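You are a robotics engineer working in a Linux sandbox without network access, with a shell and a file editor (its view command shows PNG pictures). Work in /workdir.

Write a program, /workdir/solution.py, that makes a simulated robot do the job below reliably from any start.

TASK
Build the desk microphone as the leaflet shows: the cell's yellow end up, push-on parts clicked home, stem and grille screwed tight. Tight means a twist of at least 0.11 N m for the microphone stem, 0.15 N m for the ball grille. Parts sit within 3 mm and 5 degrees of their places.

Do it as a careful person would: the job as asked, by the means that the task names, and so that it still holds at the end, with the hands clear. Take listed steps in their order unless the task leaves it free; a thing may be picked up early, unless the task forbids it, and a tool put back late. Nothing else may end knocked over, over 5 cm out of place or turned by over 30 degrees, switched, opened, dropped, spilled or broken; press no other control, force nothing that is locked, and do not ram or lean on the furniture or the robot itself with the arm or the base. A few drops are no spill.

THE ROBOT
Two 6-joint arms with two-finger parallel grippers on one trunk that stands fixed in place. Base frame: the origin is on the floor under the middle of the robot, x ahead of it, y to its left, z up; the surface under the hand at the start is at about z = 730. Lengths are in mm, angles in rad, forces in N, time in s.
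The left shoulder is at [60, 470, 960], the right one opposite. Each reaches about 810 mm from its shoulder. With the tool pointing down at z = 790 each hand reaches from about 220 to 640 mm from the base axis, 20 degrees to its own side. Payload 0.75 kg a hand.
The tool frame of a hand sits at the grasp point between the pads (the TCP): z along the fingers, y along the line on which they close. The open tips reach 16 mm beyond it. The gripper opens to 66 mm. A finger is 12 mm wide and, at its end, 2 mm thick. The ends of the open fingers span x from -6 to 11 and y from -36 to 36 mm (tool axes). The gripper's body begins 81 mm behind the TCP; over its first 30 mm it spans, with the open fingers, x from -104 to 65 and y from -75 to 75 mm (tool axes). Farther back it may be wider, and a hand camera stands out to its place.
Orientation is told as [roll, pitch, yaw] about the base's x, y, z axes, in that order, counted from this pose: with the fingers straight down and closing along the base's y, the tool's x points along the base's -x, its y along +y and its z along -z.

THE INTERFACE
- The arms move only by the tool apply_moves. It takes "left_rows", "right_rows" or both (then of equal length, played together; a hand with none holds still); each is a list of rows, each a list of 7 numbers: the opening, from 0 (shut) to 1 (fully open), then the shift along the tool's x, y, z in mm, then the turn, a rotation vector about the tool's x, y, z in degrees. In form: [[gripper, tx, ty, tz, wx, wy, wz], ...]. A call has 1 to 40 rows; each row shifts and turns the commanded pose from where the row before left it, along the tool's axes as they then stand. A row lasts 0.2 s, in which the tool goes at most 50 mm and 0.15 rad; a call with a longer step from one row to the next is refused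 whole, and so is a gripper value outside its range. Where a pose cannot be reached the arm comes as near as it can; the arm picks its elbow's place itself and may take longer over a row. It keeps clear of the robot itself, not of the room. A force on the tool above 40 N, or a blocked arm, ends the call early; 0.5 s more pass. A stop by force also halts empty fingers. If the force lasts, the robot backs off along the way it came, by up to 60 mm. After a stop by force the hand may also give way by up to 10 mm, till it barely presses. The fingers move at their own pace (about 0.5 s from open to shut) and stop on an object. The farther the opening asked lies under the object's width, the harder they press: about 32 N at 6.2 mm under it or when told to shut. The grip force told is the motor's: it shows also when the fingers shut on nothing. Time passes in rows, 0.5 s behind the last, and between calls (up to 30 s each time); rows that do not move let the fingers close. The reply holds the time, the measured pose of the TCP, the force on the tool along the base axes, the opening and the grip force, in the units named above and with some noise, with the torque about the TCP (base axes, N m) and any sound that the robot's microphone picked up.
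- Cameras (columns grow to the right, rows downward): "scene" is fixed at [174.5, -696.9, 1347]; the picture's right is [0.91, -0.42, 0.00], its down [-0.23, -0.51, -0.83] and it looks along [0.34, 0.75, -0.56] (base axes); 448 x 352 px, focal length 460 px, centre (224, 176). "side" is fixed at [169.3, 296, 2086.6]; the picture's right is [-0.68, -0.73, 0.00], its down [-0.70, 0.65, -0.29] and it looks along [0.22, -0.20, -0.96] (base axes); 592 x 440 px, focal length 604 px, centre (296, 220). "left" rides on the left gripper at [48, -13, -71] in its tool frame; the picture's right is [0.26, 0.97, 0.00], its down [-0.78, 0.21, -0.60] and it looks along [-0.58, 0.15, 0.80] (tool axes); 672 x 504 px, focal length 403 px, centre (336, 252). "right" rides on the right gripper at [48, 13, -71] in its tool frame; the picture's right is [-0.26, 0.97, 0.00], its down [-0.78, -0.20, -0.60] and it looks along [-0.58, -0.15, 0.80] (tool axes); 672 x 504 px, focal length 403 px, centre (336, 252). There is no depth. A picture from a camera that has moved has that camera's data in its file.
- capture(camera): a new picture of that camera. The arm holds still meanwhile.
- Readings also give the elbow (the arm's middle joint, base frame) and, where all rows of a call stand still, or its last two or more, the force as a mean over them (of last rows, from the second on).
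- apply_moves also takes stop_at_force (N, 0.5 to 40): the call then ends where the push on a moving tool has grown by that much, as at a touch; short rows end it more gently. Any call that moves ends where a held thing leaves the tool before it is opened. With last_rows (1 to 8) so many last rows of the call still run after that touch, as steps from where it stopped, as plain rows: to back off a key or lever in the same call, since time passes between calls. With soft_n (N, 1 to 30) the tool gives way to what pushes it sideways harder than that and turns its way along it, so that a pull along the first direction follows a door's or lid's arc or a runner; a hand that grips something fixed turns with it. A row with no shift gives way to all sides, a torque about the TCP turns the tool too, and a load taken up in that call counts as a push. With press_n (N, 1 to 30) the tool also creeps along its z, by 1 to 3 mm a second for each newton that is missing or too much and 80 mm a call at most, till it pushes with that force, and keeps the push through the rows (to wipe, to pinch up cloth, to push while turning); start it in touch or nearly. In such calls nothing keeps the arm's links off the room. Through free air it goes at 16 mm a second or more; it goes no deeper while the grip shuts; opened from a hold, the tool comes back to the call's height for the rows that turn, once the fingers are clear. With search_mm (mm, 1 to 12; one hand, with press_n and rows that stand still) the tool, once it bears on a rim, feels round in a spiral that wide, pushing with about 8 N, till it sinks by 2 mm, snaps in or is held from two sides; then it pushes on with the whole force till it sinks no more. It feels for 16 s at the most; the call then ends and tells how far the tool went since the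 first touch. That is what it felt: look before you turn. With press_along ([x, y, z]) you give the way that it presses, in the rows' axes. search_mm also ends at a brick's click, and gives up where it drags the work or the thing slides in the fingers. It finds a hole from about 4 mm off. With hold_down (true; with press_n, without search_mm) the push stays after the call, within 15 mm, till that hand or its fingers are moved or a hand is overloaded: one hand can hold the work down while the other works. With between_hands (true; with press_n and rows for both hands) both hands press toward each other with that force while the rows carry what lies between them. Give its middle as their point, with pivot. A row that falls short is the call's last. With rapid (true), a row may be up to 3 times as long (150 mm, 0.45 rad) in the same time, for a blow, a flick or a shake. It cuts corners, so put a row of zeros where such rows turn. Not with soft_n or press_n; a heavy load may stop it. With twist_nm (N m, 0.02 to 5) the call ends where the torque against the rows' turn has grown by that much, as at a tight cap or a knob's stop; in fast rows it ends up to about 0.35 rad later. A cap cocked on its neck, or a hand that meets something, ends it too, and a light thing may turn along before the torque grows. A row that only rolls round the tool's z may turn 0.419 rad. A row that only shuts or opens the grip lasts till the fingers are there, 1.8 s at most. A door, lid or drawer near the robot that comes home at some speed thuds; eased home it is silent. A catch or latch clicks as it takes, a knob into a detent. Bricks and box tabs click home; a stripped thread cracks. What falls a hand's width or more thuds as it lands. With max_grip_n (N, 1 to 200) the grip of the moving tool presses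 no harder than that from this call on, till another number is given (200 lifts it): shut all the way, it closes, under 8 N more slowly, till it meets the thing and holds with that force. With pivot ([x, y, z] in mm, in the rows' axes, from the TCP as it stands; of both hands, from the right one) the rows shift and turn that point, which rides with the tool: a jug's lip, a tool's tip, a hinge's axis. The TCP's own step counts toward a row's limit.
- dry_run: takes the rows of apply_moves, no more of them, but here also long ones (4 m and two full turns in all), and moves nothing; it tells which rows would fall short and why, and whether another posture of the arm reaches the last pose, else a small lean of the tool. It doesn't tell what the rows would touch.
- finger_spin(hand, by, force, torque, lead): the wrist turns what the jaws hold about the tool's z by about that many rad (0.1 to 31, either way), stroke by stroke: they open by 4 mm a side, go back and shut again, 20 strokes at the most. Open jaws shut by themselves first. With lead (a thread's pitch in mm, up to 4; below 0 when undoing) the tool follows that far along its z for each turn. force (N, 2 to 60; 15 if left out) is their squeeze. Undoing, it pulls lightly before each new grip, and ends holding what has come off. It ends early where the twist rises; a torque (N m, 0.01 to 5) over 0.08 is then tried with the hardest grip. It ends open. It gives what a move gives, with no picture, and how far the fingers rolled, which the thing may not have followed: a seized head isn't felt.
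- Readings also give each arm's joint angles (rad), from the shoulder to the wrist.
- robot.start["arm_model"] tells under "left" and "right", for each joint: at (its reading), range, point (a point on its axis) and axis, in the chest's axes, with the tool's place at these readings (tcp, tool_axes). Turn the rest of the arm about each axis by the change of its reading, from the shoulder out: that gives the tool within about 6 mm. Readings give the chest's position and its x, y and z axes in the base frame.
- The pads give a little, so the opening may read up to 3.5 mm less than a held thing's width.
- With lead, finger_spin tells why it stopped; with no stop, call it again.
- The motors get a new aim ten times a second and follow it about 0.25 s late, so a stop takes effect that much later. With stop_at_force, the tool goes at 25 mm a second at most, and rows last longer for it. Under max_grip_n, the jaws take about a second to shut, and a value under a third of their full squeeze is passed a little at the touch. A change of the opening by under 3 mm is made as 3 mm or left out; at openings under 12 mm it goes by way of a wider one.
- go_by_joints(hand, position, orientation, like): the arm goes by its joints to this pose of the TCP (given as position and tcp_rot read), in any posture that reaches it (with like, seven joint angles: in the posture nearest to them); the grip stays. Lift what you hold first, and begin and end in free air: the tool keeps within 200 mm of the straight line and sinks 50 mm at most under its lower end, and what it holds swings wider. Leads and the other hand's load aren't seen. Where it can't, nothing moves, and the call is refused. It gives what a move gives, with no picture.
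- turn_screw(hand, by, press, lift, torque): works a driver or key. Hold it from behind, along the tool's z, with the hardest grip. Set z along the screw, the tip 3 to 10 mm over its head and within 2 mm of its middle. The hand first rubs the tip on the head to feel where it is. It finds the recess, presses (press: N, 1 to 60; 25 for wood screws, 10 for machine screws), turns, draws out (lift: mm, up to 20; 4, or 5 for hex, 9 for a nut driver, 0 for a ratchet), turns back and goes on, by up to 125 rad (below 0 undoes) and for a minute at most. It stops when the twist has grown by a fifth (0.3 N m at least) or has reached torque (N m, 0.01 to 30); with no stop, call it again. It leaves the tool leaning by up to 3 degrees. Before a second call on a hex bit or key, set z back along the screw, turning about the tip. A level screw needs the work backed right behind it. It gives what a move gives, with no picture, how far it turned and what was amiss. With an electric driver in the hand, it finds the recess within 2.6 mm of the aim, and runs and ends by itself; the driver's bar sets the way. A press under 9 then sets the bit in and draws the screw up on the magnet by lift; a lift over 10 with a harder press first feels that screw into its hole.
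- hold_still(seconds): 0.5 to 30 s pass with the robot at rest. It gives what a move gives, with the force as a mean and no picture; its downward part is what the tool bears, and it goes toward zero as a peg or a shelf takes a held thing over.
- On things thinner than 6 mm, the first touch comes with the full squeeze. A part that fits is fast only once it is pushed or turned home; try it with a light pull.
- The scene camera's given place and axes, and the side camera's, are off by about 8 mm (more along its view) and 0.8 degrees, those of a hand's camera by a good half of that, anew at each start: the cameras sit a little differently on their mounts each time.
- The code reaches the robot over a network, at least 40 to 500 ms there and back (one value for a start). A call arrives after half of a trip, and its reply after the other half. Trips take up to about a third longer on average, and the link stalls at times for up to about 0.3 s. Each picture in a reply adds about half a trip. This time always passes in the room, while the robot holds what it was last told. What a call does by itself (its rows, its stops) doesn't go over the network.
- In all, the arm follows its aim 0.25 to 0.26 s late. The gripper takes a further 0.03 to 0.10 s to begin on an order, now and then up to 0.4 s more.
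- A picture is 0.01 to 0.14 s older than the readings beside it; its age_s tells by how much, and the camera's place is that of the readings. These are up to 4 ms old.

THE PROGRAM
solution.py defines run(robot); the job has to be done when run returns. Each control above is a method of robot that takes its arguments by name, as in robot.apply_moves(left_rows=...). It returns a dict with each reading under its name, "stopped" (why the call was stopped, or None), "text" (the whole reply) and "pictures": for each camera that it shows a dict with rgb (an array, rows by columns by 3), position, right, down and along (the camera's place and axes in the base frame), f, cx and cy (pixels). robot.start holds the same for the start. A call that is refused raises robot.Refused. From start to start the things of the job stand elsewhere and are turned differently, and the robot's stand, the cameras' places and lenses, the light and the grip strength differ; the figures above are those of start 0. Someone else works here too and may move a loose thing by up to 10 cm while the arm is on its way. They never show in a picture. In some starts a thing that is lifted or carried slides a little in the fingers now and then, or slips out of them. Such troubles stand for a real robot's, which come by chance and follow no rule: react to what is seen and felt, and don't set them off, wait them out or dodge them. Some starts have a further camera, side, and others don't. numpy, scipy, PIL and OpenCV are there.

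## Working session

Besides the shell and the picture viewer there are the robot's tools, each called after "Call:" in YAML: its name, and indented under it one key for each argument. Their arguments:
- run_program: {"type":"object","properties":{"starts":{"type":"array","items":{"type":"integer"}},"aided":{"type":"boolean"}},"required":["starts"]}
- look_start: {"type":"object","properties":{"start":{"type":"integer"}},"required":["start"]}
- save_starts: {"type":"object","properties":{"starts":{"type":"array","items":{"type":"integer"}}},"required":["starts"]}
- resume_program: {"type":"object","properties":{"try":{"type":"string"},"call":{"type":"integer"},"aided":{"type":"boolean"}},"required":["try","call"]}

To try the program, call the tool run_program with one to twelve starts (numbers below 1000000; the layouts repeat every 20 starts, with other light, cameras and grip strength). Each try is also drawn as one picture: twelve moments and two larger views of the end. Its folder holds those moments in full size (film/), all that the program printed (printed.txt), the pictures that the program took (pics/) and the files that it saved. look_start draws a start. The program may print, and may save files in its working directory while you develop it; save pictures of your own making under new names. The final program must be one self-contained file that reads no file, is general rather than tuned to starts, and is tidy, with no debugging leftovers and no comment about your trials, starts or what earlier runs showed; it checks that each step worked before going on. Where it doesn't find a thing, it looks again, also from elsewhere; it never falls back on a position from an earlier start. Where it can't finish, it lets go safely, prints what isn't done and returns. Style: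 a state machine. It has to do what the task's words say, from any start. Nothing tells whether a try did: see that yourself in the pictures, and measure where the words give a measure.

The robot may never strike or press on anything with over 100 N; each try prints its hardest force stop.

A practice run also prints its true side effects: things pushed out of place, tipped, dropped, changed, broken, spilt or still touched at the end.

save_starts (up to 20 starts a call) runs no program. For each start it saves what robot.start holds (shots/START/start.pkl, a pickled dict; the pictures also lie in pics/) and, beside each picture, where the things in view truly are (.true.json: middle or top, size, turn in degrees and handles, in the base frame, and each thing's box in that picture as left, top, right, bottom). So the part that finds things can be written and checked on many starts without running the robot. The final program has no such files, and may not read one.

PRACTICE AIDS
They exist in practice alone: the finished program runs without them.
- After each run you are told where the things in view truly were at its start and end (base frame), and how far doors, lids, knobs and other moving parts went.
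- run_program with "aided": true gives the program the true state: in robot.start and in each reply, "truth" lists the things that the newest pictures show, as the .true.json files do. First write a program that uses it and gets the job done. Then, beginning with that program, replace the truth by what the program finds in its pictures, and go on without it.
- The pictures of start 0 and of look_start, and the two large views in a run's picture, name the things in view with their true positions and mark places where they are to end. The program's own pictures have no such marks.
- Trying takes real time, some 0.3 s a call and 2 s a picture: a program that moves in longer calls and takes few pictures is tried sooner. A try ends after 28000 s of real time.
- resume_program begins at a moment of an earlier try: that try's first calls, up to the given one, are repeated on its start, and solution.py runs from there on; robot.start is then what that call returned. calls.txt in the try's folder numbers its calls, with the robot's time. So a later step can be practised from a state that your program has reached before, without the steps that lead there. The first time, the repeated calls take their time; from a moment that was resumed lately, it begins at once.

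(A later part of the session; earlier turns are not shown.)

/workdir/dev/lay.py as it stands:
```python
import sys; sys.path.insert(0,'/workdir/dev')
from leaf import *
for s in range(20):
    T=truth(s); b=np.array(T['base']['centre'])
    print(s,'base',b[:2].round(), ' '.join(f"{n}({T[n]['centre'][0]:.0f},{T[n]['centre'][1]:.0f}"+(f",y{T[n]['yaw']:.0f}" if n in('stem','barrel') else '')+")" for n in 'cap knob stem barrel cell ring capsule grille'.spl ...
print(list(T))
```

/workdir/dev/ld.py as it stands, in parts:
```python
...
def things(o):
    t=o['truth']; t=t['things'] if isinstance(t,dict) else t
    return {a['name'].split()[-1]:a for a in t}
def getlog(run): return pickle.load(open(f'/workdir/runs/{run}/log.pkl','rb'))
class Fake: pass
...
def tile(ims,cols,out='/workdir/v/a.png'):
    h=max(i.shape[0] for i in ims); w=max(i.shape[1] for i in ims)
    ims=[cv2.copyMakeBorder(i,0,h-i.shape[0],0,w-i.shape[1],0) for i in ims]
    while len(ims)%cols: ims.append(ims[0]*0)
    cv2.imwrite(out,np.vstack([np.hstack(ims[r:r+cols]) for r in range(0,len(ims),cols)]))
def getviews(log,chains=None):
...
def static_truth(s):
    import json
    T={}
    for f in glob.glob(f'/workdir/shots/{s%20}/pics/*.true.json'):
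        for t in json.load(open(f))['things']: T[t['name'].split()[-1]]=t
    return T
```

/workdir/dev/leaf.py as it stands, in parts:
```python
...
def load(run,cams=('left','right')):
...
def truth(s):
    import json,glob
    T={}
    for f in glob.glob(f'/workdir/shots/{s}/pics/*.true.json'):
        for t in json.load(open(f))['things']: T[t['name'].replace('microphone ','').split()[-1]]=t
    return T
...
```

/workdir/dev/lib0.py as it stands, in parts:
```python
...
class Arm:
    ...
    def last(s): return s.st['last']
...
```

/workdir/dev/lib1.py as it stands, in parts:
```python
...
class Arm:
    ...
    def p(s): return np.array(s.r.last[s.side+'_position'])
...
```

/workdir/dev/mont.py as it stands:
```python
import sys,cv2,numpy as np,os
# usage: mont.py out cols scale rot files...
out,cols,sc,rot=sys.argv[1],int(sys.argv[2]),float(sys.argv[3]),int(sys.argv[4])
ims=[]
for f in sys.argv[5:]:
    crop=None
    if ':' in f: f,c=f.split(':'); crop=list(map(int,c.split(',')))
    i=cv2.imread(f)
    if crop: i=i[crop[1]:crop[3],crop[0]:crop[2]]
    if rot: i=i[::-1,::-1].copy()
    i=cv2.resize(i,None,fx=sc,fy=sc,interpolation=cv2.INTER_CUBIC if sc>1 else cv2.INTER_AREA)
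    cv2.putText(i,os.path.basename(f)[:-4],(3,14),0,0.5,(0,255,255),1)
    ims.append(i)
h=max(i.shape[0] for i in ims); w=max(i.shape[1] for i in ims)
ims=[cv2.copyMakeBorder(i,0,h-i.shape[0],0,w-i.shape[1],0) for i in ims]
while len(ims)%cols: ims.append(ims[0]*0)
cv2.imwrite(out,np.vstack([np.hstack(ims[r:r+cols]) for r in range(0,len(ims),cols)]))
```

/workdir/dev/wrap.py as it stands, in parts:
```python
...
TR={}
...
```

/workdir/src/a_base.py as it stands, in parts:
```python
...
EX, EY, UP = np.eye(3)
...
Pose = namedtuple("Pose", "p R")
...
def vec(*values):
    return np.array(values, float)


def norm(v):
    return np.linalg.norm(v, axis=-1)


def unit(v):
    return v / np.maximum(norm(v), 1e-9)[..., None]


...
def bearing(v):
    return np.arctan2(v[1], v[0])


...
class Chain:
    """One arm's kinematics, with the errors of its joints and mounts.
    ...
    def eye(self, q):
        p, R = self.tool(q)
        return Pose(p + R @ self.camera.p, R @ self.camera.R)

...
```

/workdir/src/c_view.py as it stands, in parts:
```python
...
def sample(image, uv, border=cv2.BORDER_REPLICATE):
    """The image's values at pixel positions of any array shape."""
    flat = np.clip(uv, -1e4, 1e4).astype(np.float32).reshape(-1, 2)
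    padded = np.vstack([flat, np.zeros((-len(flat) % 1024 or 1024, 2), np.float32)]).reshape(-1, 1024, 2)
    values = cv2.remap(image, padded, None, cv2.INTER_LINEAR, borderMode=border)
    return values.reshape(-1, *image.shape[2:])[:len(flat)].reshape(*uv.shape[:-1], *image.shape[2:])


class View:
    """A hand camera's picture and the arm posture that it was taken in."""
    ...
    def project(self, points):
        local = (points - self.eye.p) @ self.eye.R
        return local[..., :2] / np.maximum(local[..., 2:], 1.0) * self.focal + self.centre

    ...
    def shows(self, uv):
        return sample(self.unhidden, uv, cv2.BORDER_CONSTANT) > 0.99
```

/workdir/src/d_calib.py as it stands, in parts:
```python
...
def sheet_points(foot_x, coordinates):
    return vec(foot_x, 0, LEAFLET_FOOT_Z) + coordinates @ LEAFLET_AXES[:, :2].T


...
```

```bash
cd /workdir; for n in 11 12 13 14 15 16 17; do echo "## x_$n"; cat dev/x_$n.py; done | head -c 14000
```

```text
## x_11
def run(robot):
    r=Log(robot); L=Arm(r,'left',np.zeros(17)); R=Arm(r,'right',np.zeros(17))
    try: main(r,L,R)
    finally: r.save()
def main(r,L,R):
    rng=np.random.default_rng(1)
    for A in (L,R): A.say=lambda *a:0; A.sync(); park(A)
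    for A in (L,R):
        n=0
        while n<14:
            rad=rng.uniform(260,620); a=rng.uniform(0.6,1.25)*sgn(A.side); t=shoulder(A.side)*[1,1,0]+V(rad*np.cos(a),rad*np.sin(a),rng.uniform(870,950))
            if t[0]>400 or t[0]<260: continue
            Rr=D(0,-rng.uniform(0,35)*(n%2),natyaw(A,t))@Rz(rng.uniform(-1.5,1.5)); q=A.joints(t,Rr)
            if not ok(q,0.1) or q[2]<0.7 or abs(q[4])<0.4: continue
            n+=1; A.jump(t,Rr); s=rng.choice([-1,1],6)
            for d in (s,-s):
                A.send([A.qc+d*0.012*k for k in (1,2,3,4)]); r.note(d=d,kind='fast')
                A.send([A.qc+d*0.004]); r.note(d=d,kind='slow')
            if n%4==0:
                for k in range(3): r.hold_still(seconds=3); r.note(side=A.side,qc=A.qc,d=-s,kind='wait')
        park(A)
## x_12
def run(robot):
    r,L,R=resume(robot,11,'016_start11',240)
    try: main(r,L,R)
    finally: r.save()
def main(r,L,R):
    p=c('barrel'); pick(L,p,762,32,x=2,R=D(0,0,natyaw(L,p)+70))
    t=V(324,-13.6,836)
    hover(L,t,D(0,0,natyaw(L,t)+70),h=40); L.insert(t,14,fmax=32,df=3); L.cap(); tr(r,'stem barrel base')
    leave(L,32); L.cap(); park(L)
## x_13
def run(robot):
    r,L,R=resume(robot,11,'018_start11',294)
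    try: main(r,L,R)
    finally: r.save()
def main(r,L,R):
    park(R); A=R; t=V(323.5,-13.8,911); ln=lambda p,l=20:D(0,-l,natyaw(A,p))
    L.tip=V(0,0,0); p=V(330,90,930); L.jump(p,D(0,-55,-100))
    p=c('cell'); pick(A,p,766,14,x=3,R=ln(p)); A.go(A.at+Z*130)
    hover(A,t,ln(t),h=35); L.cap(); A.insert(t,20,fmax=6); A.cap(); leave(A,14); L.cap(); tr(r,'cell barrel','right')
    p=c('ring'); pick(A,p,744,35,x=3,R=ln(p)); A.go(A.at+Z*130)
    hover(A,t,ln(t),h=35); A.insert(t,29,fmax=6); A.cap(); L.cap(); leave(A,35); tr(r,'cell barrel ring','right')
    p=c('capsule'); pick(A,p,744,24,x=3,R=ln(p)); A.go(A.at+Z*130)
    hover(A,t,ln(t),h=35); A.insert(t,12,fmax=30,df=3); A.cap(); L.cap(); leave(A,24); tr(r,'cell barrel ring capsule','right'); L.cap()
## x_14
def run(robot):
    r,L,R=resume(robot,11,'019_start11',461)
    try: main(r,L,R)
    finally: r.save()
def main(r,L,R):
    A=R; p=c('capsule'); t=V(p[0],p[1],p[2]+13.5); ln=lambda p,l=20:D(0,-l,natyaw(A,p))
    print(t)
    A.tip=V(5,0,15.75); A.grip(0); A.jump(t+Z*30,ln(t,10)); A.lower(t+Z*2); L.cap()
    A.insert(t,8,fmax=32,df=3); L.cap(); A.relax(); A.go(A.at+Z*60,step=12); tr(r,'cell barrel ring capsule','left')
    p=c('grille'); pick(A,p,765,49,x=0); A.go(A.at+Z*130)
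    p=c('capsule'); t=V(p[0],p[1],p[2]+13.5)
    hover(A,t,h=35); L.cap(); A.insert(t,38,fmax=8); A.cap(); tr(r,'cell barrel ring capsule grille','left')
## x_15
def run(robot):
    r,L,R=resume(robot,11,'020_start11',544)
    try: main(r,L,R)
    finally: r.save()
def main(r,L,R):
    A=R; A.tip=V(0,0,41.1); s=sgn(A.side)
    A.go(A.at+Z*0.9,force=2,tag='ease')
    tight=False
    for k in range(6):
        while A.qc[5]*s<2.7 and not tight:
            to=min(A.qc[5]*s+1.5,2.8); o=roll(A,to*s,dz=(to-A.qc[5]*s)/6.28*1.5,step=0.2,twist_nm=0.1); rsay(A,o,'turn')
            tight=bool(o['stopped'])
        tr(r,'grille barrel stem base ring','left')
        if tight: break
        A.grip(1); o=roll(A,-2.8*s,step=0.4); rsay(A,o,'back'); A.grip(0)
    for k in range(24):
        o=roll(A,A.qc[5]+s*0.01*(1+k//8)); rsay(A,o,'t')
        if k%8==7: tr(r,'grille barrel stem base ring','left')
## x_16
def run(robot):
    r,L,R=resume(robot,11,'021_start11',618)
    try: main(r,L,R)
    finally: r.save()
def main(r,L,R):
    A=R; A.tip=V(0,0,41.1); s=sgn(A.side)
    A.grip(1); tr(r,'grille barrel stem base ring capsule','left')
    p=V(324,-14,856); L.tip=V(2,0,2); Rh=D(0,-82,-105)
    print(L.joints(p,Rh),L.joints(p-Rh[:,2]*60,Rh))
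    L.grip(1); L.jump(p-Rh[:,2]*70,Rh); L.cap()
    for d in (45,30,18,8,0,0):
        o=L.go(p-Rh[:,2]*d,tag='in'); e=p-Rh[:,2]*d-L.at
        L.bias[0]+=0.7*(e@L.J()[:,0])/(L.J()[:,0]@L.J()[:,0])
    L.cap(); L.grip(0); L.cap(); tr(r,'grille barrel stem base ring capsule','left')
    A.grip(0)
    for k in range(40):
        o=roll(A,A.qc[5]+s*0.01*(1+k//20)); rsay(A,o,'t')
        if k%5==4: tr(r,'grille barrel stem base','left')
        if o.get('heard'): break
## x_17
def run(robot):
    r,L,R=resume(robot,11,'022_start11',682)
    try: main(r,L,R)
    finally: r.save()
def main(r,L,R):
    A=R; A.tip=V(0,0,41.1); s=sgn(A.side); A.t=A.at; N='grille barrel stem ring capsule cell'
    A.grip(1); tr(r,N,'left'); L.grip(1); tr(r,N,'left')
    L.tip=V(2,0,2); L.t=L.at; L.go(L.at-L.R[:,2]*80,step=12); A.go(A.at+Z*60,step=12); tr(r,N,'left'); L.cap()
    p=c('grille'); t=V(p[0],p[1],p[2]+28)
    A.tip=V(3,0,15.75); A.t=A.at; A.grip(0); A.jump(t+Z*30,D(0,0,natyaw(A,t))); A.lower(t+Z*2)
    A.insert(t,8,fmax=21,df=3); tr(r,N,'left'); A.relax(); A.go(A.at+Z*60,step=12); tr(r,N,'left'); L.cap()
```

```bash
cd /workdir; ls runs/024_start0/pics | head -40; ls v; python dev/lay.py
```

```text
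000_left.json
000_left.png
000_right.json
000_right.png
000_scene.json
000_scene.png
000_side.json
000_side.png
007_left.json
007_left.png
010_left.json
010_left.png
012_left.json
012_left.png
015_left.json
015_left.png
017_left.json
017_left.png
020_left.json
020_left.png
022_left.json
022_left.png
024_left.json
024_left.png
027_left.json
027_left.png
029_left.json
029_left.png
032_left.json
032_left.png
034_left.json
034_left.png
036_left.json
036_left.png
040_right.json
040_right.png
043_right.json
043_right.png
045_right.json
045_right.png
a.png
b.png
scene0.png
scene1.png
tex.png
0 base [473.  50.] cap(339,24) knob(432,282) stem(364,361,y39) barrel(356,130,y9) cell(504,-329) ring(367,-157) capsule(393,-57) grille(572,-218)
1 base [ 423. -100.] cap(378,150) knob(424,266) stem(535,208,y-117) barrel(303,257,y-4) cell(501,-209) ring(339,-434) capsule(293,-88) grille(315,-235)
2 base [423. -50.] cap(409,322) knob(525,195) stem(305,279,y-114) barrel(400,250,y-81) cell(324,-19) ring(319,-293) capsule(464,-160) grille(543,-322)
3 base [473. -50.] cap(364,-74) knob(487,57) stem(353,307,y-121) barrel(442,128,y8) cell(360,-150) ring(468,-262) capsule(510,-390) grille(556,-270)
4 base [ 423. -100.] cap(457,225) knob(451,276) stem(420,82,y119) barrel(321,233,y45) cell(467,22) ring(387,-350) capsule(291,-384) grille(431,-449)
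5 base [423.   0.] cap(350,-128) knob(401,316) stem(352,328,y140) barrel(321,139,y-126) cell(315,-240) ring(496,-143) capsule(416,-125) grille(466,-317)
6 base [473. 100.] cap(564,356) knob(457,441) stem(441,348,y-59) barrel(517,257,y-11) cell(458,-102) ring(382,-187) capsule(554,-118) grille(531,-271)
7 base [373. 100.] cap(380,450) knob(414,202) stem(318,461,y-161) barrel(278,253,y-166) cell(273,-244) ring(443,-199) capsule(282,-139) grille(297,-23)
8 base [423. 100.] cap(316,81) knob(374,242) stem(302,349,y125) barrel(469,441,y-153) cell(422,-274) ring(307,-46) capsule(486,-269) grille(505,-196)
9 base [473. -50.] cap(414,215) knob(549,72) stem(486,113,y-166) barrel(374,290,y49) cell(374,-396) ring(428,-196) capsule(488,50) grille(554,-313)
10 base [423. 100.] cap(388,398) knob(508,201) stem(525,347,y126) barrel(427,472,y171) cell(291,-49) ring(514,-197) capsule(392,-59) grille(351,-242)
11 base [423.   0.] cap(298,245) knob(333,108) stem(379,137,y169) barrel(412,305,y50) cell(466,-96) ring(497,-271) capsule(518,-322) grille(306,-217)
12 base [523.   0.] cap(436,127) knob(418,-5) stem(560,368,y-7) barrel(521,152,y-161) cell(485,-333) ring(562,-311) capsule(390,-319) grille(552,-191)
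13 base [423. -50.] cap(292,54) knob(449,193) stem(415,326,y-127) barrel(514,198,y2) cell(349,-148) ring(360,-306) capsule(290,-332) grille(421,-216)
14 base [423. -50.] cap(490,109) knob(453,54) stem(399,149,y-162) barrel(438,312,y52) cell(391,-169) ring(325,-312) capsule(486,-399) grille(537,-313)
15 base [423. 100.] cap(469,198) knob(363,224) stem(411,252,y177) barrel(521,384,y38) cell(391,-63) ring(496,-256) capsule(385,-216) grille(310,47)
16 base [423.   0.] cap(320,369) knob(340,234) stem(419,370,y62) barrel(398,209,y-138) cell(412,-210) ring(307,-265) capsule(348,-131) grille(417,-125)
17 base [ 423. -100.] cap(317,-81) knob(526,166) stem(447,238,y39) barrel(413,169,y-43) cell(335,12) ring(501,-388) capsule(299,-39) grille(375,-224)
18 base [373. 100.] cap(419,227) knob(344,238) stem(464,298,y-66) barrel(296,318,y-127) cell(361,-104) ring(483,-188) capsule(346,-68) grille(373,-174)
19 base [423. -50.] cap(450,184) knob(375,342) stem(508,216,y91) barrel(430,262,y39) cell(351,60) ring(422,-234) capsule(405,-404) grille(505,-243)
['cell', 'ring', 'knob', 'cap', 'stem', 'barrel', 'grille', 'capsule', 'base', 'board', 'leaflet']
```

View /workdir/start0/pics/000_side.png

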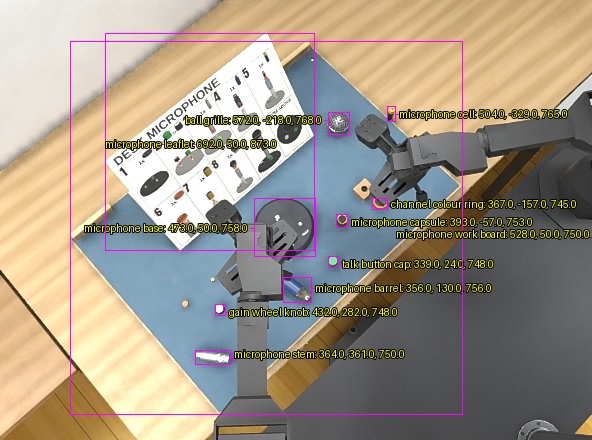

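View /workdir/v/tex.png

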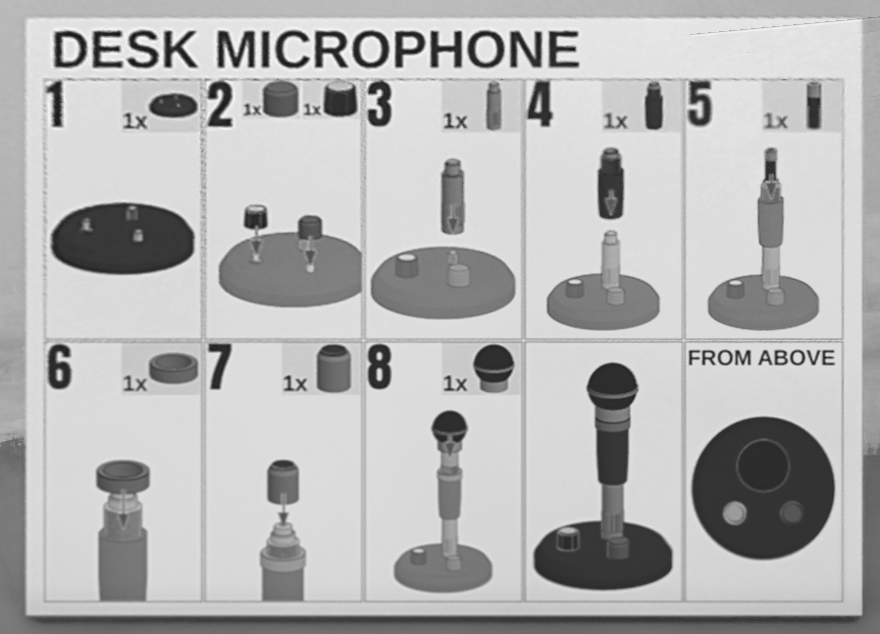

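```bash
cd /workdir; f=$(ls runs/024_start0/pics/*_left.png | tail -5; ls runs/024_start0/pics/*_right.png | tail -5); python dev/mont.py v/a.png 4 0.6 1 $f
```

```text
(no output)
```

View /workdir/v/a.png

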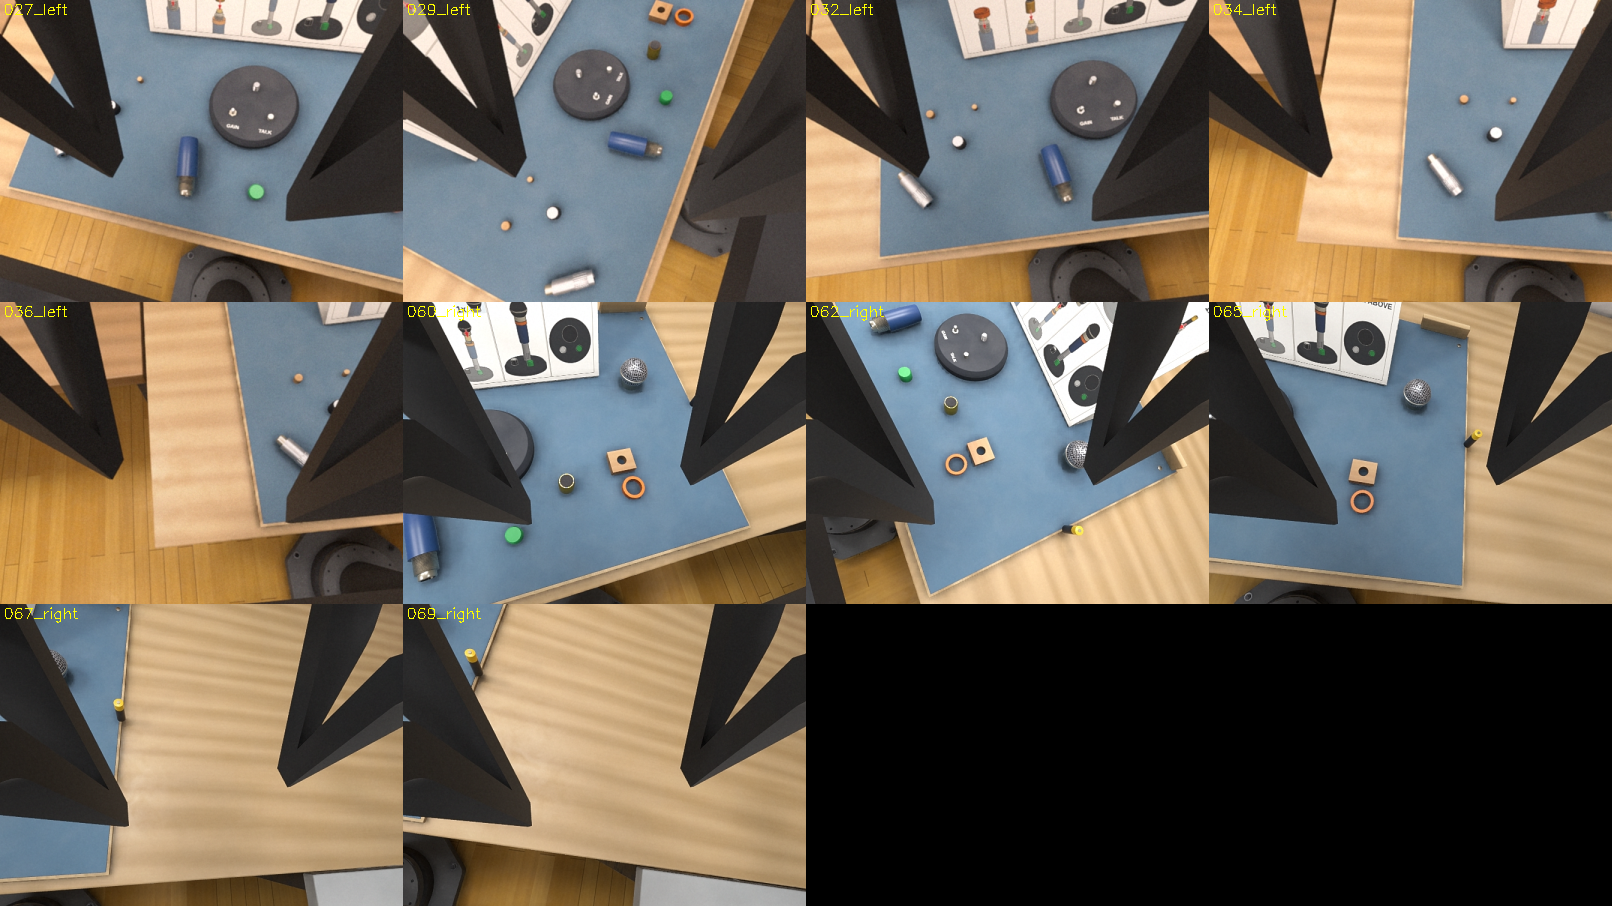

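```bash
cd /workdir; cat > dev/old.py <<'EOF'
# views with true camera poses from the early aided runs
from ld import *
def oldviews(run):
    log=getlog(run); out=[]; TR={}
    for i,e in enumerate(log):
        if 'left_position' in e['out']: last=e['out']
        if e['out'].get('truth'): TR={**TR,**things(e['out'])}
        if e['name']=='capture' and 'Pc' in e:
            c=e['side']; p=dict(e['out']['pictures'][c]); p['rgb']=cv2.imdecode(p['png'],1)[:,:,::-1]
            ch=Fake(); ch.side=c; ch.eye=lambda q,e=e:Pose(e['Pc'],e['Rc']); ch.tool=lambda q,e=e:Pose(e['P'],e['R'])
            v=View(p,ch,None,last[c+'_width']); v.i=i; v.truth=TR; v.seen=things(e['out']); out.append(v)
    return out
EOF
cat > dev/t.py <<'EOF'
from old import *
vs=oldviews('023_start11')
print([(v.i,v.side[0],round(v.width)) for v in vs])
ims=[]
for v in vs:
    im=cv2.resize(v.rgb[::-1,::-1,::-1][40:500,106:566],None,fx=0.42,fy=0.42,interpolation=cv2.INTER_AREA); cv2.putText(im,str(v.i),(3,14),0,0.5,(0,255,255)); ims.append(im)
tile(ims,10)
EOF
cd dev; python t.py
```

```text
[(22, 'l', 24), (28, 'l', 40), (38, 'l', 20), (40, 'l', 20), (50, 'l', 20), (57, 'l', 20), (64, 'l', 40), (74, 'l', 20), (76, 'l', 20), (86, 'l', 20), (96, 'l', 19), (105, 'l', 41), (115, 'l', 19), (117, 'l', 19), (119, 'l', 19), (129, 'l', 19), (132, 'l', 41), (134, 'l', 41), (140, 'l', 38), (150, 'l', 19), (152, 'l', 19), (162, 'l', 19), (169, 'l', 19), (209, 'l', 50), (219, 'l', 31), (221, 'l', 31), (223, 'l', 31), (233, 'l', 31), (236, 'l', 51), (238, 'l', 51), (244, 'l', 51), (264, 'l', 31), (266, 'l', 31), (275, 'l', 31), (288, 'l', 31), (293, 'l', 46), (300, 'r', 32), (309, 'r', 12), (311, 'r', 12), (327, 'r', 12), (328, 'l', 46), (333, 'r', 12), (337, 'l', 46), (342, 'r', 53), (362, 'r', 33), (364, 'r', 33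), (376, 'r', 33), (398, 'r', 32), (399, 'l', 46), (407, 'r', 42), (418, 'r', 23), (420, 'r', 23), (437, 'r', 23), (455, 'r', 23), (456, 'l', 46), (461, 'l', 46), (472, 'l', 46), (481, 'l', 46), (488, 'r', 66), (497, 'r', 45), (499, 'r', 45), (511, 'r', 45), (512, 'l', 46), (543, 'r', 45), (623, 'l', 66), (630, 'l', 66), (632, 'l', 30), (690, 'l', 66), (716, 'l', 66)]
```

View /workdir/v/a.png

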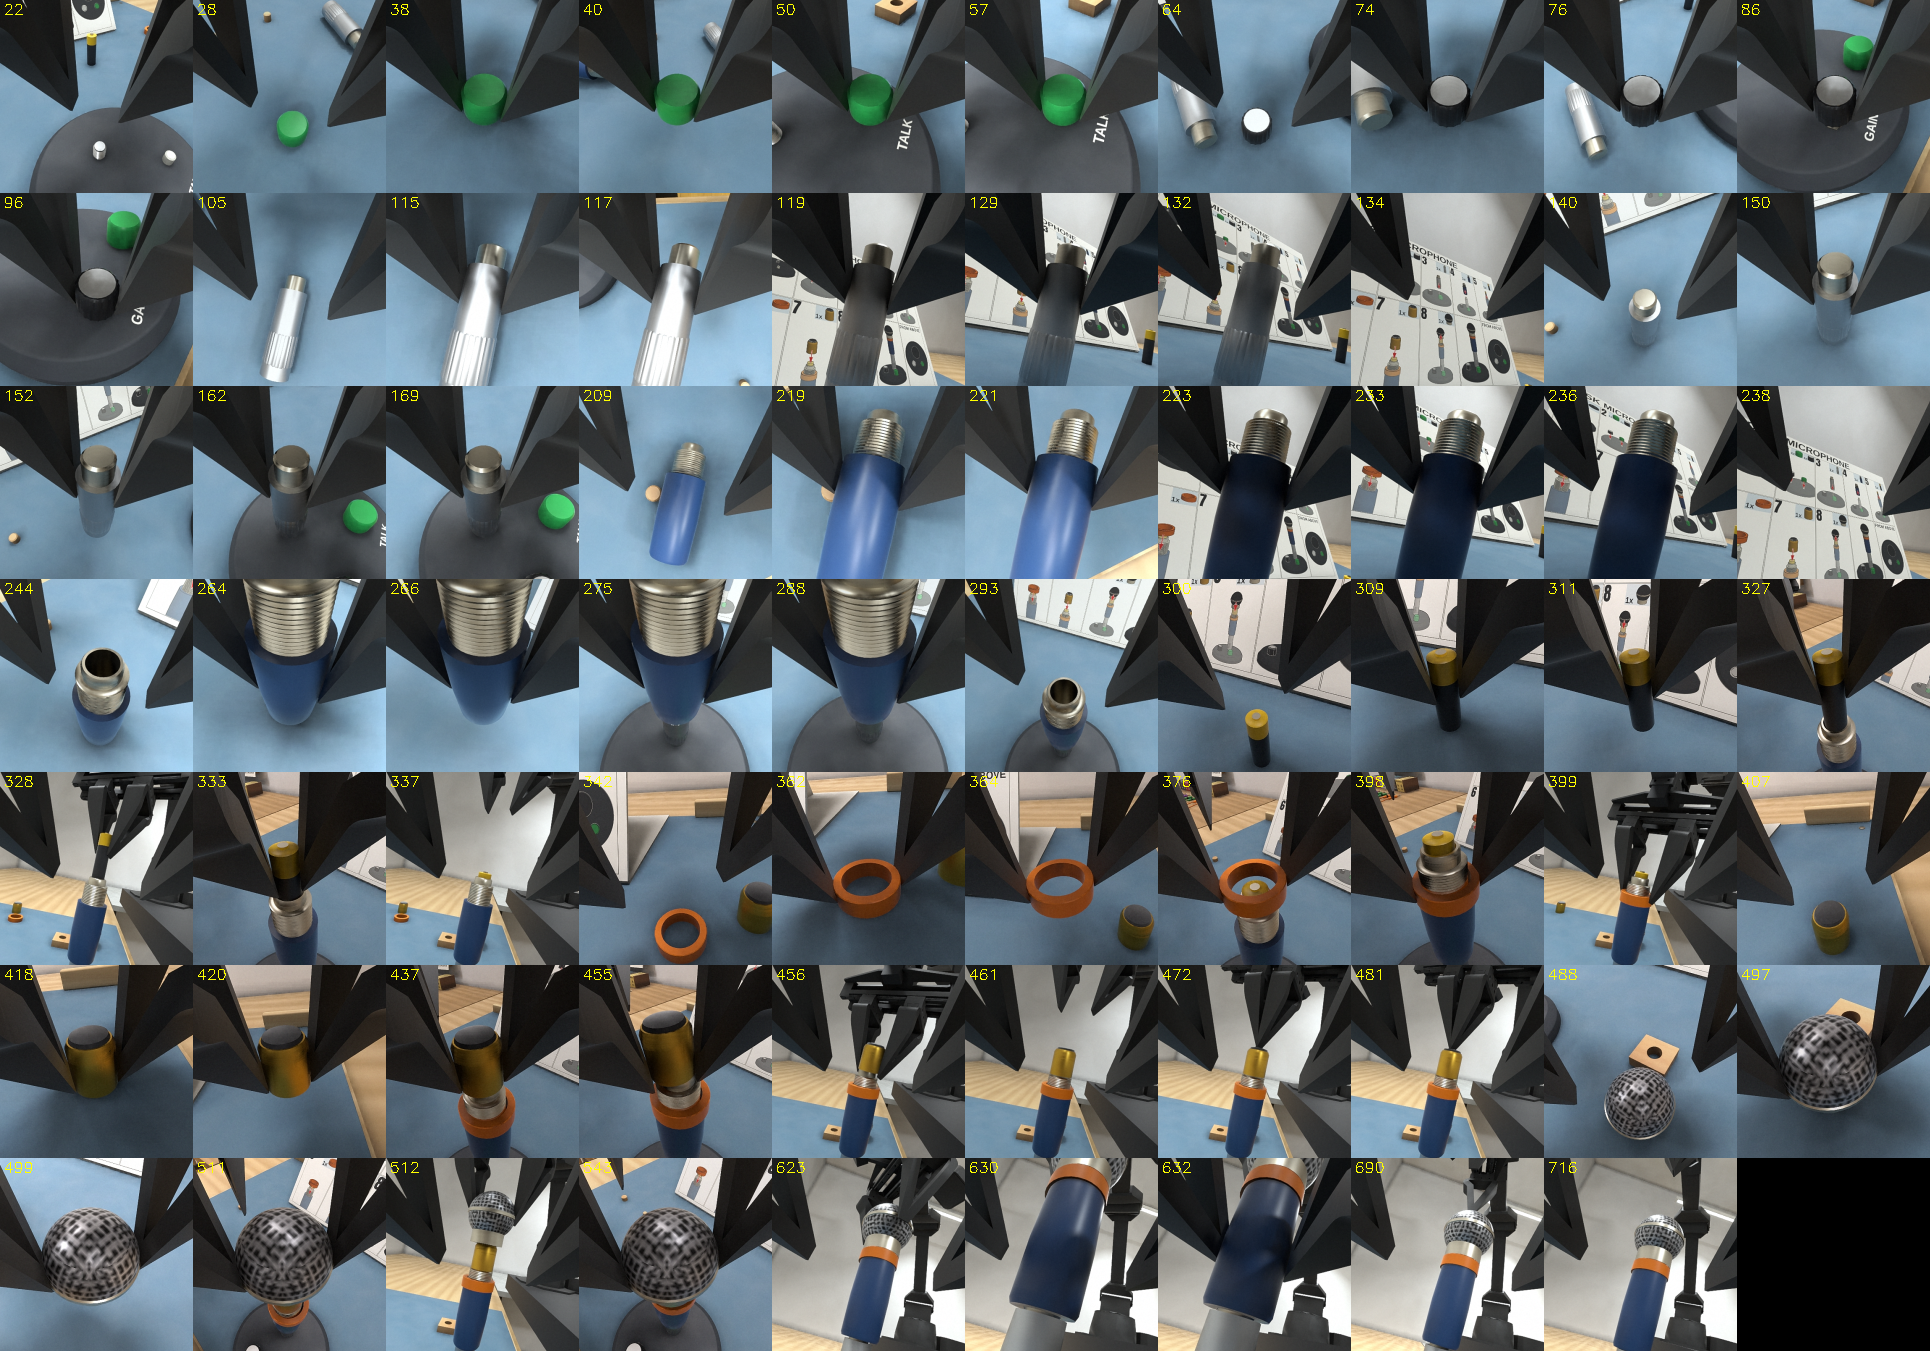

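```bash
cd /workdir; cat > src/e_shapes.py <<'EOF'


# ------------------------------------------------------------------ shapes

class Shape:
    """A solid of revolution about z.

    The outline runs from the bottom's middle outward, up and in again.  Each
    (radius, height, material) names the material of the strip that ends there.
    """
    GRAIN, MARGIN = 0.25, 2.0

    def __init__(self, *outline):
        self.outline = np.array([point[:2] for point in outline], float)
        self.materials = np.array([list(MATERIALS).index(point[2]) for point in outline[1:]])
        self.normals = unit(np.diff(self.outline, axis=0)[:, ::-1] * (1, -1))
        self.radius, self.height = self.outline.max(0)
        self.section = np.zeros(self.cell(self.outline.max(0) + self.MARGIN)[::-1], np.uint8)
        cv2.fillPoly(self.section, [self.cell(self.outline)], 1)
        self.section = cv2.erode(self.section, np.ones((5, 5)))

    def cell(self, rz):
        return np.round((rz + (0, self.MARGIN)) / self.GRAIN).astype(np.int32)

    def hides(self, points, eye):
        """Whether the solid lies between each point and the eye (all in the shape's axes)."""
        rays, middle = unit(eye - points), UP * self.height / 2
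        along = np.sum((middle - points) * rays, -1)
        half = norm(vec(self.radius, self.height / 2)) ** 2 - norm(middle - points) ** 2 + along ** 2
        near = np.flatnonzero(half > 0)
        ends = np.maximum(along[near, None] + np.sqrt(half[near, None]) * (-1, 1), 0)
        steps = ends[:, :1] + np.diff(ends) * np.linspace(0, 1, 40) ** 2
        probes = points[near, None] + rays[near, None] * steps[..., None]
        cells = self.cell(np.stack([norm(probes[..., :2]), probes[..., 2]], -1))
        cells = np.clip(cells, 0, np.array(self.section.shape[::-1]) - 1)
        hidden = np.zeros(len(points), bool)
        hidden[near] = self.section[cells[..., 1], cells[..., 0]].any(1)
        return hidden

    def skin(self, spacing):
        """Points spread evenly over the surface, with their normals and materials."""
        lengths = norm(np.diff(self.outline, axis=0))
        areas = np.pi * lengths * (self.outline[1:, 0] + self.outline[:-1, 0])
        count = int(areas.sum() / spacing ** 2) + 1
        where = np.interp((np.arange(count) + 0.5) / count, np.r_[0, np.cumsum(areas) / areas.sum()],
                          np.arange(len(self.outline)))
        strip, angle = where.astype(int), np.arange(count) * 2.39996
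        rz = self.outline[strip] + np.diff(self.outline, axis=0)[strip] * (where - strip)[:, None]
        return revolve(rz, angle), revolve(self.normals[strip], angle), self.materials[strip]

    def edges(self, eye, spacing):
        """Points on, and directions of, the creases and outlines that face an eye."""
        def facing(strip, rz, angle):
            return np.sum(revolve(self.normals[strip], angle) * (eye - revolve(rz, angle)), -1) > 0

        points, directions = [], []
        for i, (a, b) in enumerate(zip(self.outline, self.outline[1:])):
            j = (i + 1) % len(self.normals)
            angle = np.arange(0, 2 * np.pi, spacing / max(b[0], 0.1)) if b[0] else np.zeros(0)
            sharp = self.normals[i] @ self.normals[j] < 0.6 or self.materials[i] != self.materials[j]
            angle = angle[facing(i, b, angle) * 1 + facing(j, b, angle) == 1 if not sharp
                          else facing(i, b, angle) | facing(j, b, angle)]
            points.append(revolve(b, angle))
            directions.append(revolve(vec(1, 0), angle + np.pi / 2))
            out, up = self.normals[i]
            cosine = (a[0] - up * (eye[2] - a[1]) / out) / max(norm(eye[:2]), 1e-6) if out > 0 else 2
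            if abs(cosine) < 1:
                count = int(norm(b - a) / spacing + 0.7)
                rz = a + (b - a) * (np.arange(count)[:, None] + 0.5) / max(count, 1)
                for angle in bearing(eye) + np.arccos(cosine) * vec(1, -1):
                    points.append(revolve(rz, np.full(count, angle)))
                    directions.append(revolve(unit(b - a), np.full(count, angle)))
        return np.vstack(points), np.vstack(directions)


def revolve(rz, angle):
    r, z = rz[..., 0], rz[..., 1]
    return np.stack([r * np.cos(angle), r * np.sin(angle), z + 0 * angle], -1)


def ball(radius, middle, degrees, material):
    return [(radius * np.cos(a), middle + radius * np.sin(a), material) for a in np.radians(degrees)]


MATERIALS = dict.fromkeys("mat wood green blue orange yellow brass dark slate white steel mesh".split())

SHAPES = {
    "cap": Shape((0, 0), (11, 0, "green"), (11, 14.5, "green"), (9.5, 16, "green"), (0, 16, "green")),
    "knob": Shape((0, 0), (11, 0, "dark"), (10.5, 16, "dark"), (8.5, 17, "dark"), (0, 17, "white")),
    "stem": Shape((0, 0), (10.5, 0, "steel"), (10.5, 60, "steel"), (7.5, 60, "steel"), (7.5, 72, "steel"),
                  (0, 72, "steel")),
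    "barrel": Shape((0, 0), (15, 0, "blue"), (16, 60, "blue"), (12.3, 60, "blue"), (12.3, 79, "steel"),
                    (9.5, 79, "steel"), (9.5, 87, "steel"), (7.6, 87, "steel"), (7.6, 44, "dark"), (0, 44, "dark")),
    "cell": Shape((0, 0), (7, 0, "dark"), (7, 36, "dark"), (7, 49, "yellow"), (0, 49, "yellow")),
    "ring": Shape((13, 0), (17.5, 0, "orange"), (17.5, 10, "orange"), (13, 10, "orange"), (13, 0, "orange")),
    "capsule": Shape((0, 0), (12, 0, "brass"), (12, 23, "brass"), (9.5, 24, "brass"), (9.5, 27, "dark"),
                     (0, 27, "slate")),
    "grille": Shape((0, 0), (17.3, 0, "steel"), (17.3, 14, "steel"), *ball(24, 31.5, range(-45, 91, 15), "mesh")),
    "base": Shape((0, 0), (70, 0, "slate"), (70, 20, "slate"), (64, 24, "slate"), (0, 24, "slate")),
    "stud": Shape((4.9, 0), (4.9, 12, "steel"), (0, 12, "steel")),
    "talk post": Shape((4, 0), (4, 8, "white"), (0, 8, "white")),
    "gain post": Shape((3, 0), (3, 11.3, "steel"), (0, 11.3, "steel")),
}
EOF
cat > dev/prof.py <<'EOF'
# resample views onto the plane through a part's axis that faces the camera
from old import *
def side(v,p,ax,rr,zz,s=10,gain=1.0):
    d=v.eye.p-p; u=unit(np.cross(ax,d))
    R=np.arange(rr[0],rr[1],1/s); Z=np.arange(zz[1],zz[0],-1/s)
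    uv=v.project(p+R[None,:,None]*u+Z[:,None,None]*ax).astype(np.float32)
    im=np.clip(255*(cv2.remap(v.rgb[:,:,::-1],uv,None,cv2.INTER_CUBIC)/255.)**0.65*gain,0,255).astype(np.uint8)
    for x in range(int(np.ceil(rr[0]/5))*5,rr[1],5):
        for y in range(int(np.ceil(zz[0]/5))*5,zz[1],5):
            cv2.drawMarker(im,(int(round((x-rr[0])*s)),int(round((zz[1]-y)*s))),(0,0,255),cv2.MARKER_CROSS,5 if x%10 or y%10 else 9)
            if y%10==0: cv2.putText(im,str(y),(0,int((zz[1]-y)*s)),0,0.4,(0,255,255))
    return im
EOF
cat > dev/t.py <<'EOF'
from old import *
vs={v.i:v for v in oldviews('023_start11')}
ims=[]
for i,c in ((40,(350,250)),(76,(350,250)),(140,(345,260)),(244,(345,260)),(300,(350,350)),(364,(340,270)),(420,(330,260)),(472,(345,260)),(488,(330,350)),(22,(420,400)),(221,(370,160)),(512,(350,190))):
    im=vs[i].rgb[::-1,::-1,::-1]; x,y=c; im=im[y-100:y+100,x-110:x+110]
    im=(255*(cv2.resize(im,None,fx=2,fy=2,interpolation=cv2.INTER_CUBIC)/255.)**0.65).astype(np.uint8); ims.append(im)
tile(ims,4)
print(vs[22].truth['stem'],vs[22].truth['barrel'])
EOF
cd dev; python t.py
```

```text
{'name': 'microphone stem', 'centre': [378.0, 134.0, 750.0], 'size': [21.0, 21.0, 72.0], 'yaw': -101.0, 'tilt': 90, 'foot_top_z': [737.0, 763.0]} {'name': 'microphone barrel', 'centre': [424.0, 296.0, 756.0], 'size': [32.0, 32.0, 87.0], 'yaw': -40.0, 'tilt': 90, 'foot_top_z': [734.0, 778.0]}
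```

View /workdir/v/a.png

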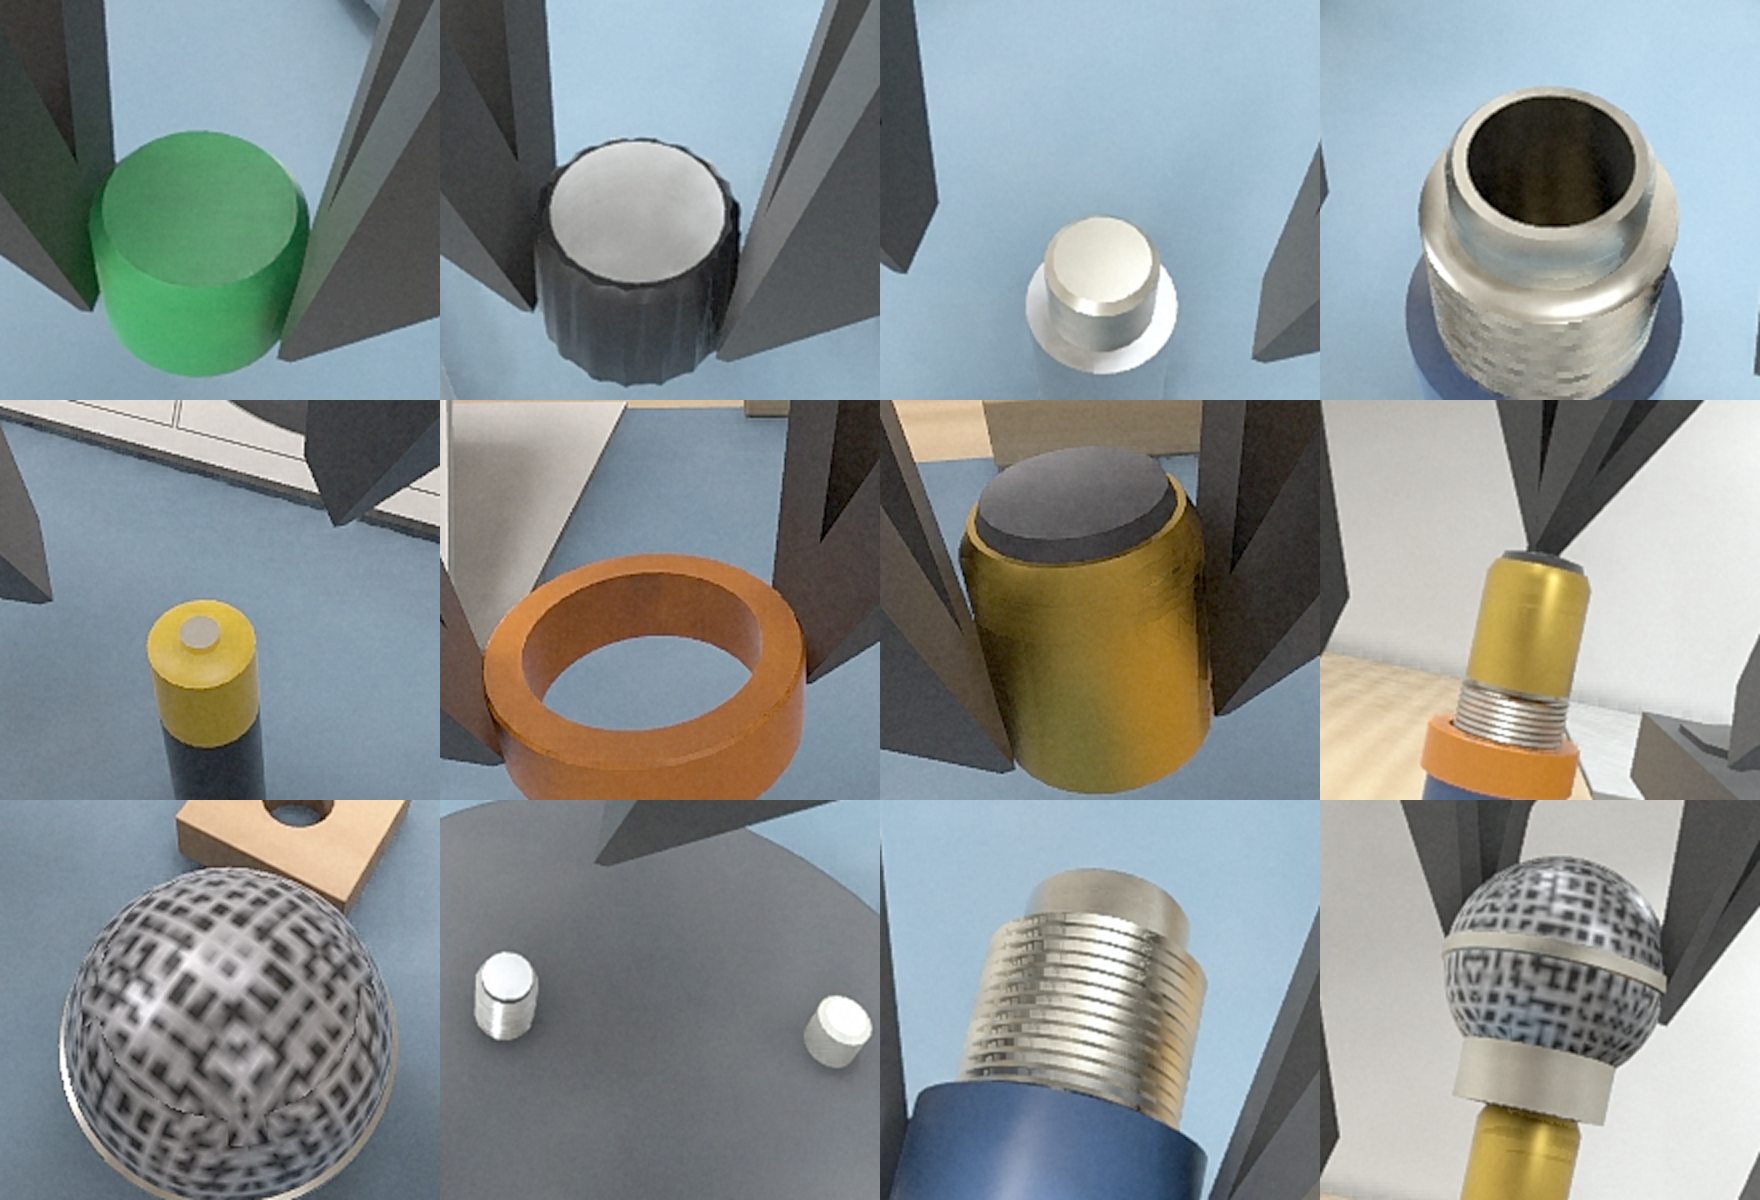

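```bash
cd /workdir; cat > dev/t.py <<'EOF'
from ld import *
cal=pickle.load(open('cal24.pkl','rb'))
for s in range(10):
    ch={k:Chain(k,e) for k,e in cal[s][0].items()}
    vs=getviews(getlog(f'024_start{s}'),ch); b=static_truth(s)['base']['centre']
    g=np.stack(np.meshgrid(np.arange(-200,100,5.)+b[0],np.arange(-370,370,5.)+b[1],[740]),-1).reshape(-1,3)
    gl=np.stack(np.meshgrid(np.arange(-200,200,3.)-b[1],np.arange(10,280,3.)),-1).reshape(-1,2); gl=sheet_points(cal[s][1],gl)
    for side in ('left','right'):
        out=[];W=[]
        for v in vs:
            if v.side!=side: continue
            uv=v.project(g); ok=v.shows(uv); c=sample(v.rgb,uv)[ok].astype(float); c=c[c[:,2]>c[:,0]*1.15]
            out.append(np.median(c,0) if len(c)>600 else np.full(3,np.nan))
            uv=v.project(gl); ok=v.shows(uv); c=sample(v.rgb,uv)[ok].astype(float)
            W.append(np.percentile(c,70,axis=0) if len(c)>1500 else np.full(3,np.nan))
        out=np.array(out);W=np.array(W)
        print(s,side[0],'mat',np.nanmedian(out,0),'G',out[8:,1].round(),'white',np.nanmedian(W,0),'ratio',np.nanmedian(out,0)/np.nanmedian(W,0))
EOF
cd dev; python t.py
```

```text
0 l mat [116. 135. 149.] G [141. 141. 133. 144. 133.] white [245.5 227.5 213.5] ratio [0.47 0.59 0.7 ]
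0 r mat [113. 141. 164.] G [144. 159. 133.  nan  nan] white [254. 252. 247.] ratio [0.44 0.56 0.66]
1 l mat [109. 140. 164.] G [137. 136. 151.  nan  nan] white [253.  254.5 252. ] ratio [0.43 0.55 0.65]
1 r mat [ 98. 118. 137.] G [120. 117. 118. 109. 137.] white [223. 210. 204.] ratio [0.44 0.56 0.67]
2 l mat [ 93.5 117.  143. ] G [116. 150. 121. 137.  nan] white [217. 211. 212.] ratio [0.43 0.55 0.67]
2 r mat [119. 148. 177.] G [162. 164. 151. 163. 167.] white [252. 246. 245.] ratio [0.47 0.6  0.72]
3 l mat [ 89.5 113.5 136. ] G [118. 113. 120. 109.  nan] white [223. 221. 218.] ratio [0.4  0.51 0.62]
3 r mat [ 77.  98. 112.] G [ 97. 106.  84. 102.  85.] white [196. 194. 182.] ratio [0.39 0.51 0.62]
4 l mat [102.5 120.  132.5] G [114. 115. 112. 113.  nan] white [234. 217. 198.] ratio [0.44 0.55 0.67]
4 r mat [ 97. 117. 132.] G [115. 116. 111. 117. 120.] white [214. 203. 191.] ratio [0.45 0.58 0.69]
5 l mat [ 97. 120. 135.] G [120. 127. 115. 120. 127.] white [246. 241. 227.] ratio [0.39 0.5  0.59]
5 r mat [ 85.5 103.5 116. ] G [ 99.  97. 105. 102.  nan] white [218. 208. 194.] ratio [0.39 0.5  0.6 ]
6 l mat [ 94. 119. 137.] G [112. 130. 119. 127. 126.] white [237. 231. 221.] ratio [0.4  0.52 0.62]
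6 r mat [105. 138. 162.] G [143. 148. 127.  nan  nan] white [254. 254. 253.] ratio [0.41 0.54 0.64]
7 l mat [ 93.  114.5 131.5] G [100. 114. 103. 139. 155.] white [221. 213. 201.] ratio [0.42 0.54 0.65]
7 r mat [ 98.  124.5 147. ] G [129. 137. 127. 128.  nan] white [214. 213. 210.] ratio [0.46 0.58 0.7 ]
8 l mat [ 88. 107. 123.] G [112. 111. 103. 104. 104.] white [212.  202.5 191.5] ratio [0.42 0.53 0.64]
8 r mat [ 93. 113. 129.] G [115. 112. 108.  nan  nan] white [218. 209. 198.] ratio [0.43 0.54 0.65]
9 l mat [ 72.   99.  117.5] G [101.  98. 106. 105.  nan] white [188. 198. 194.] ratio [0.38 0.5  0.61]
9 r mat [ 74.  99. 116.] G [101. 115.  87.  94. 100.] white [193. 198. 191.] ratio [0.38 0.5  0.61]
```

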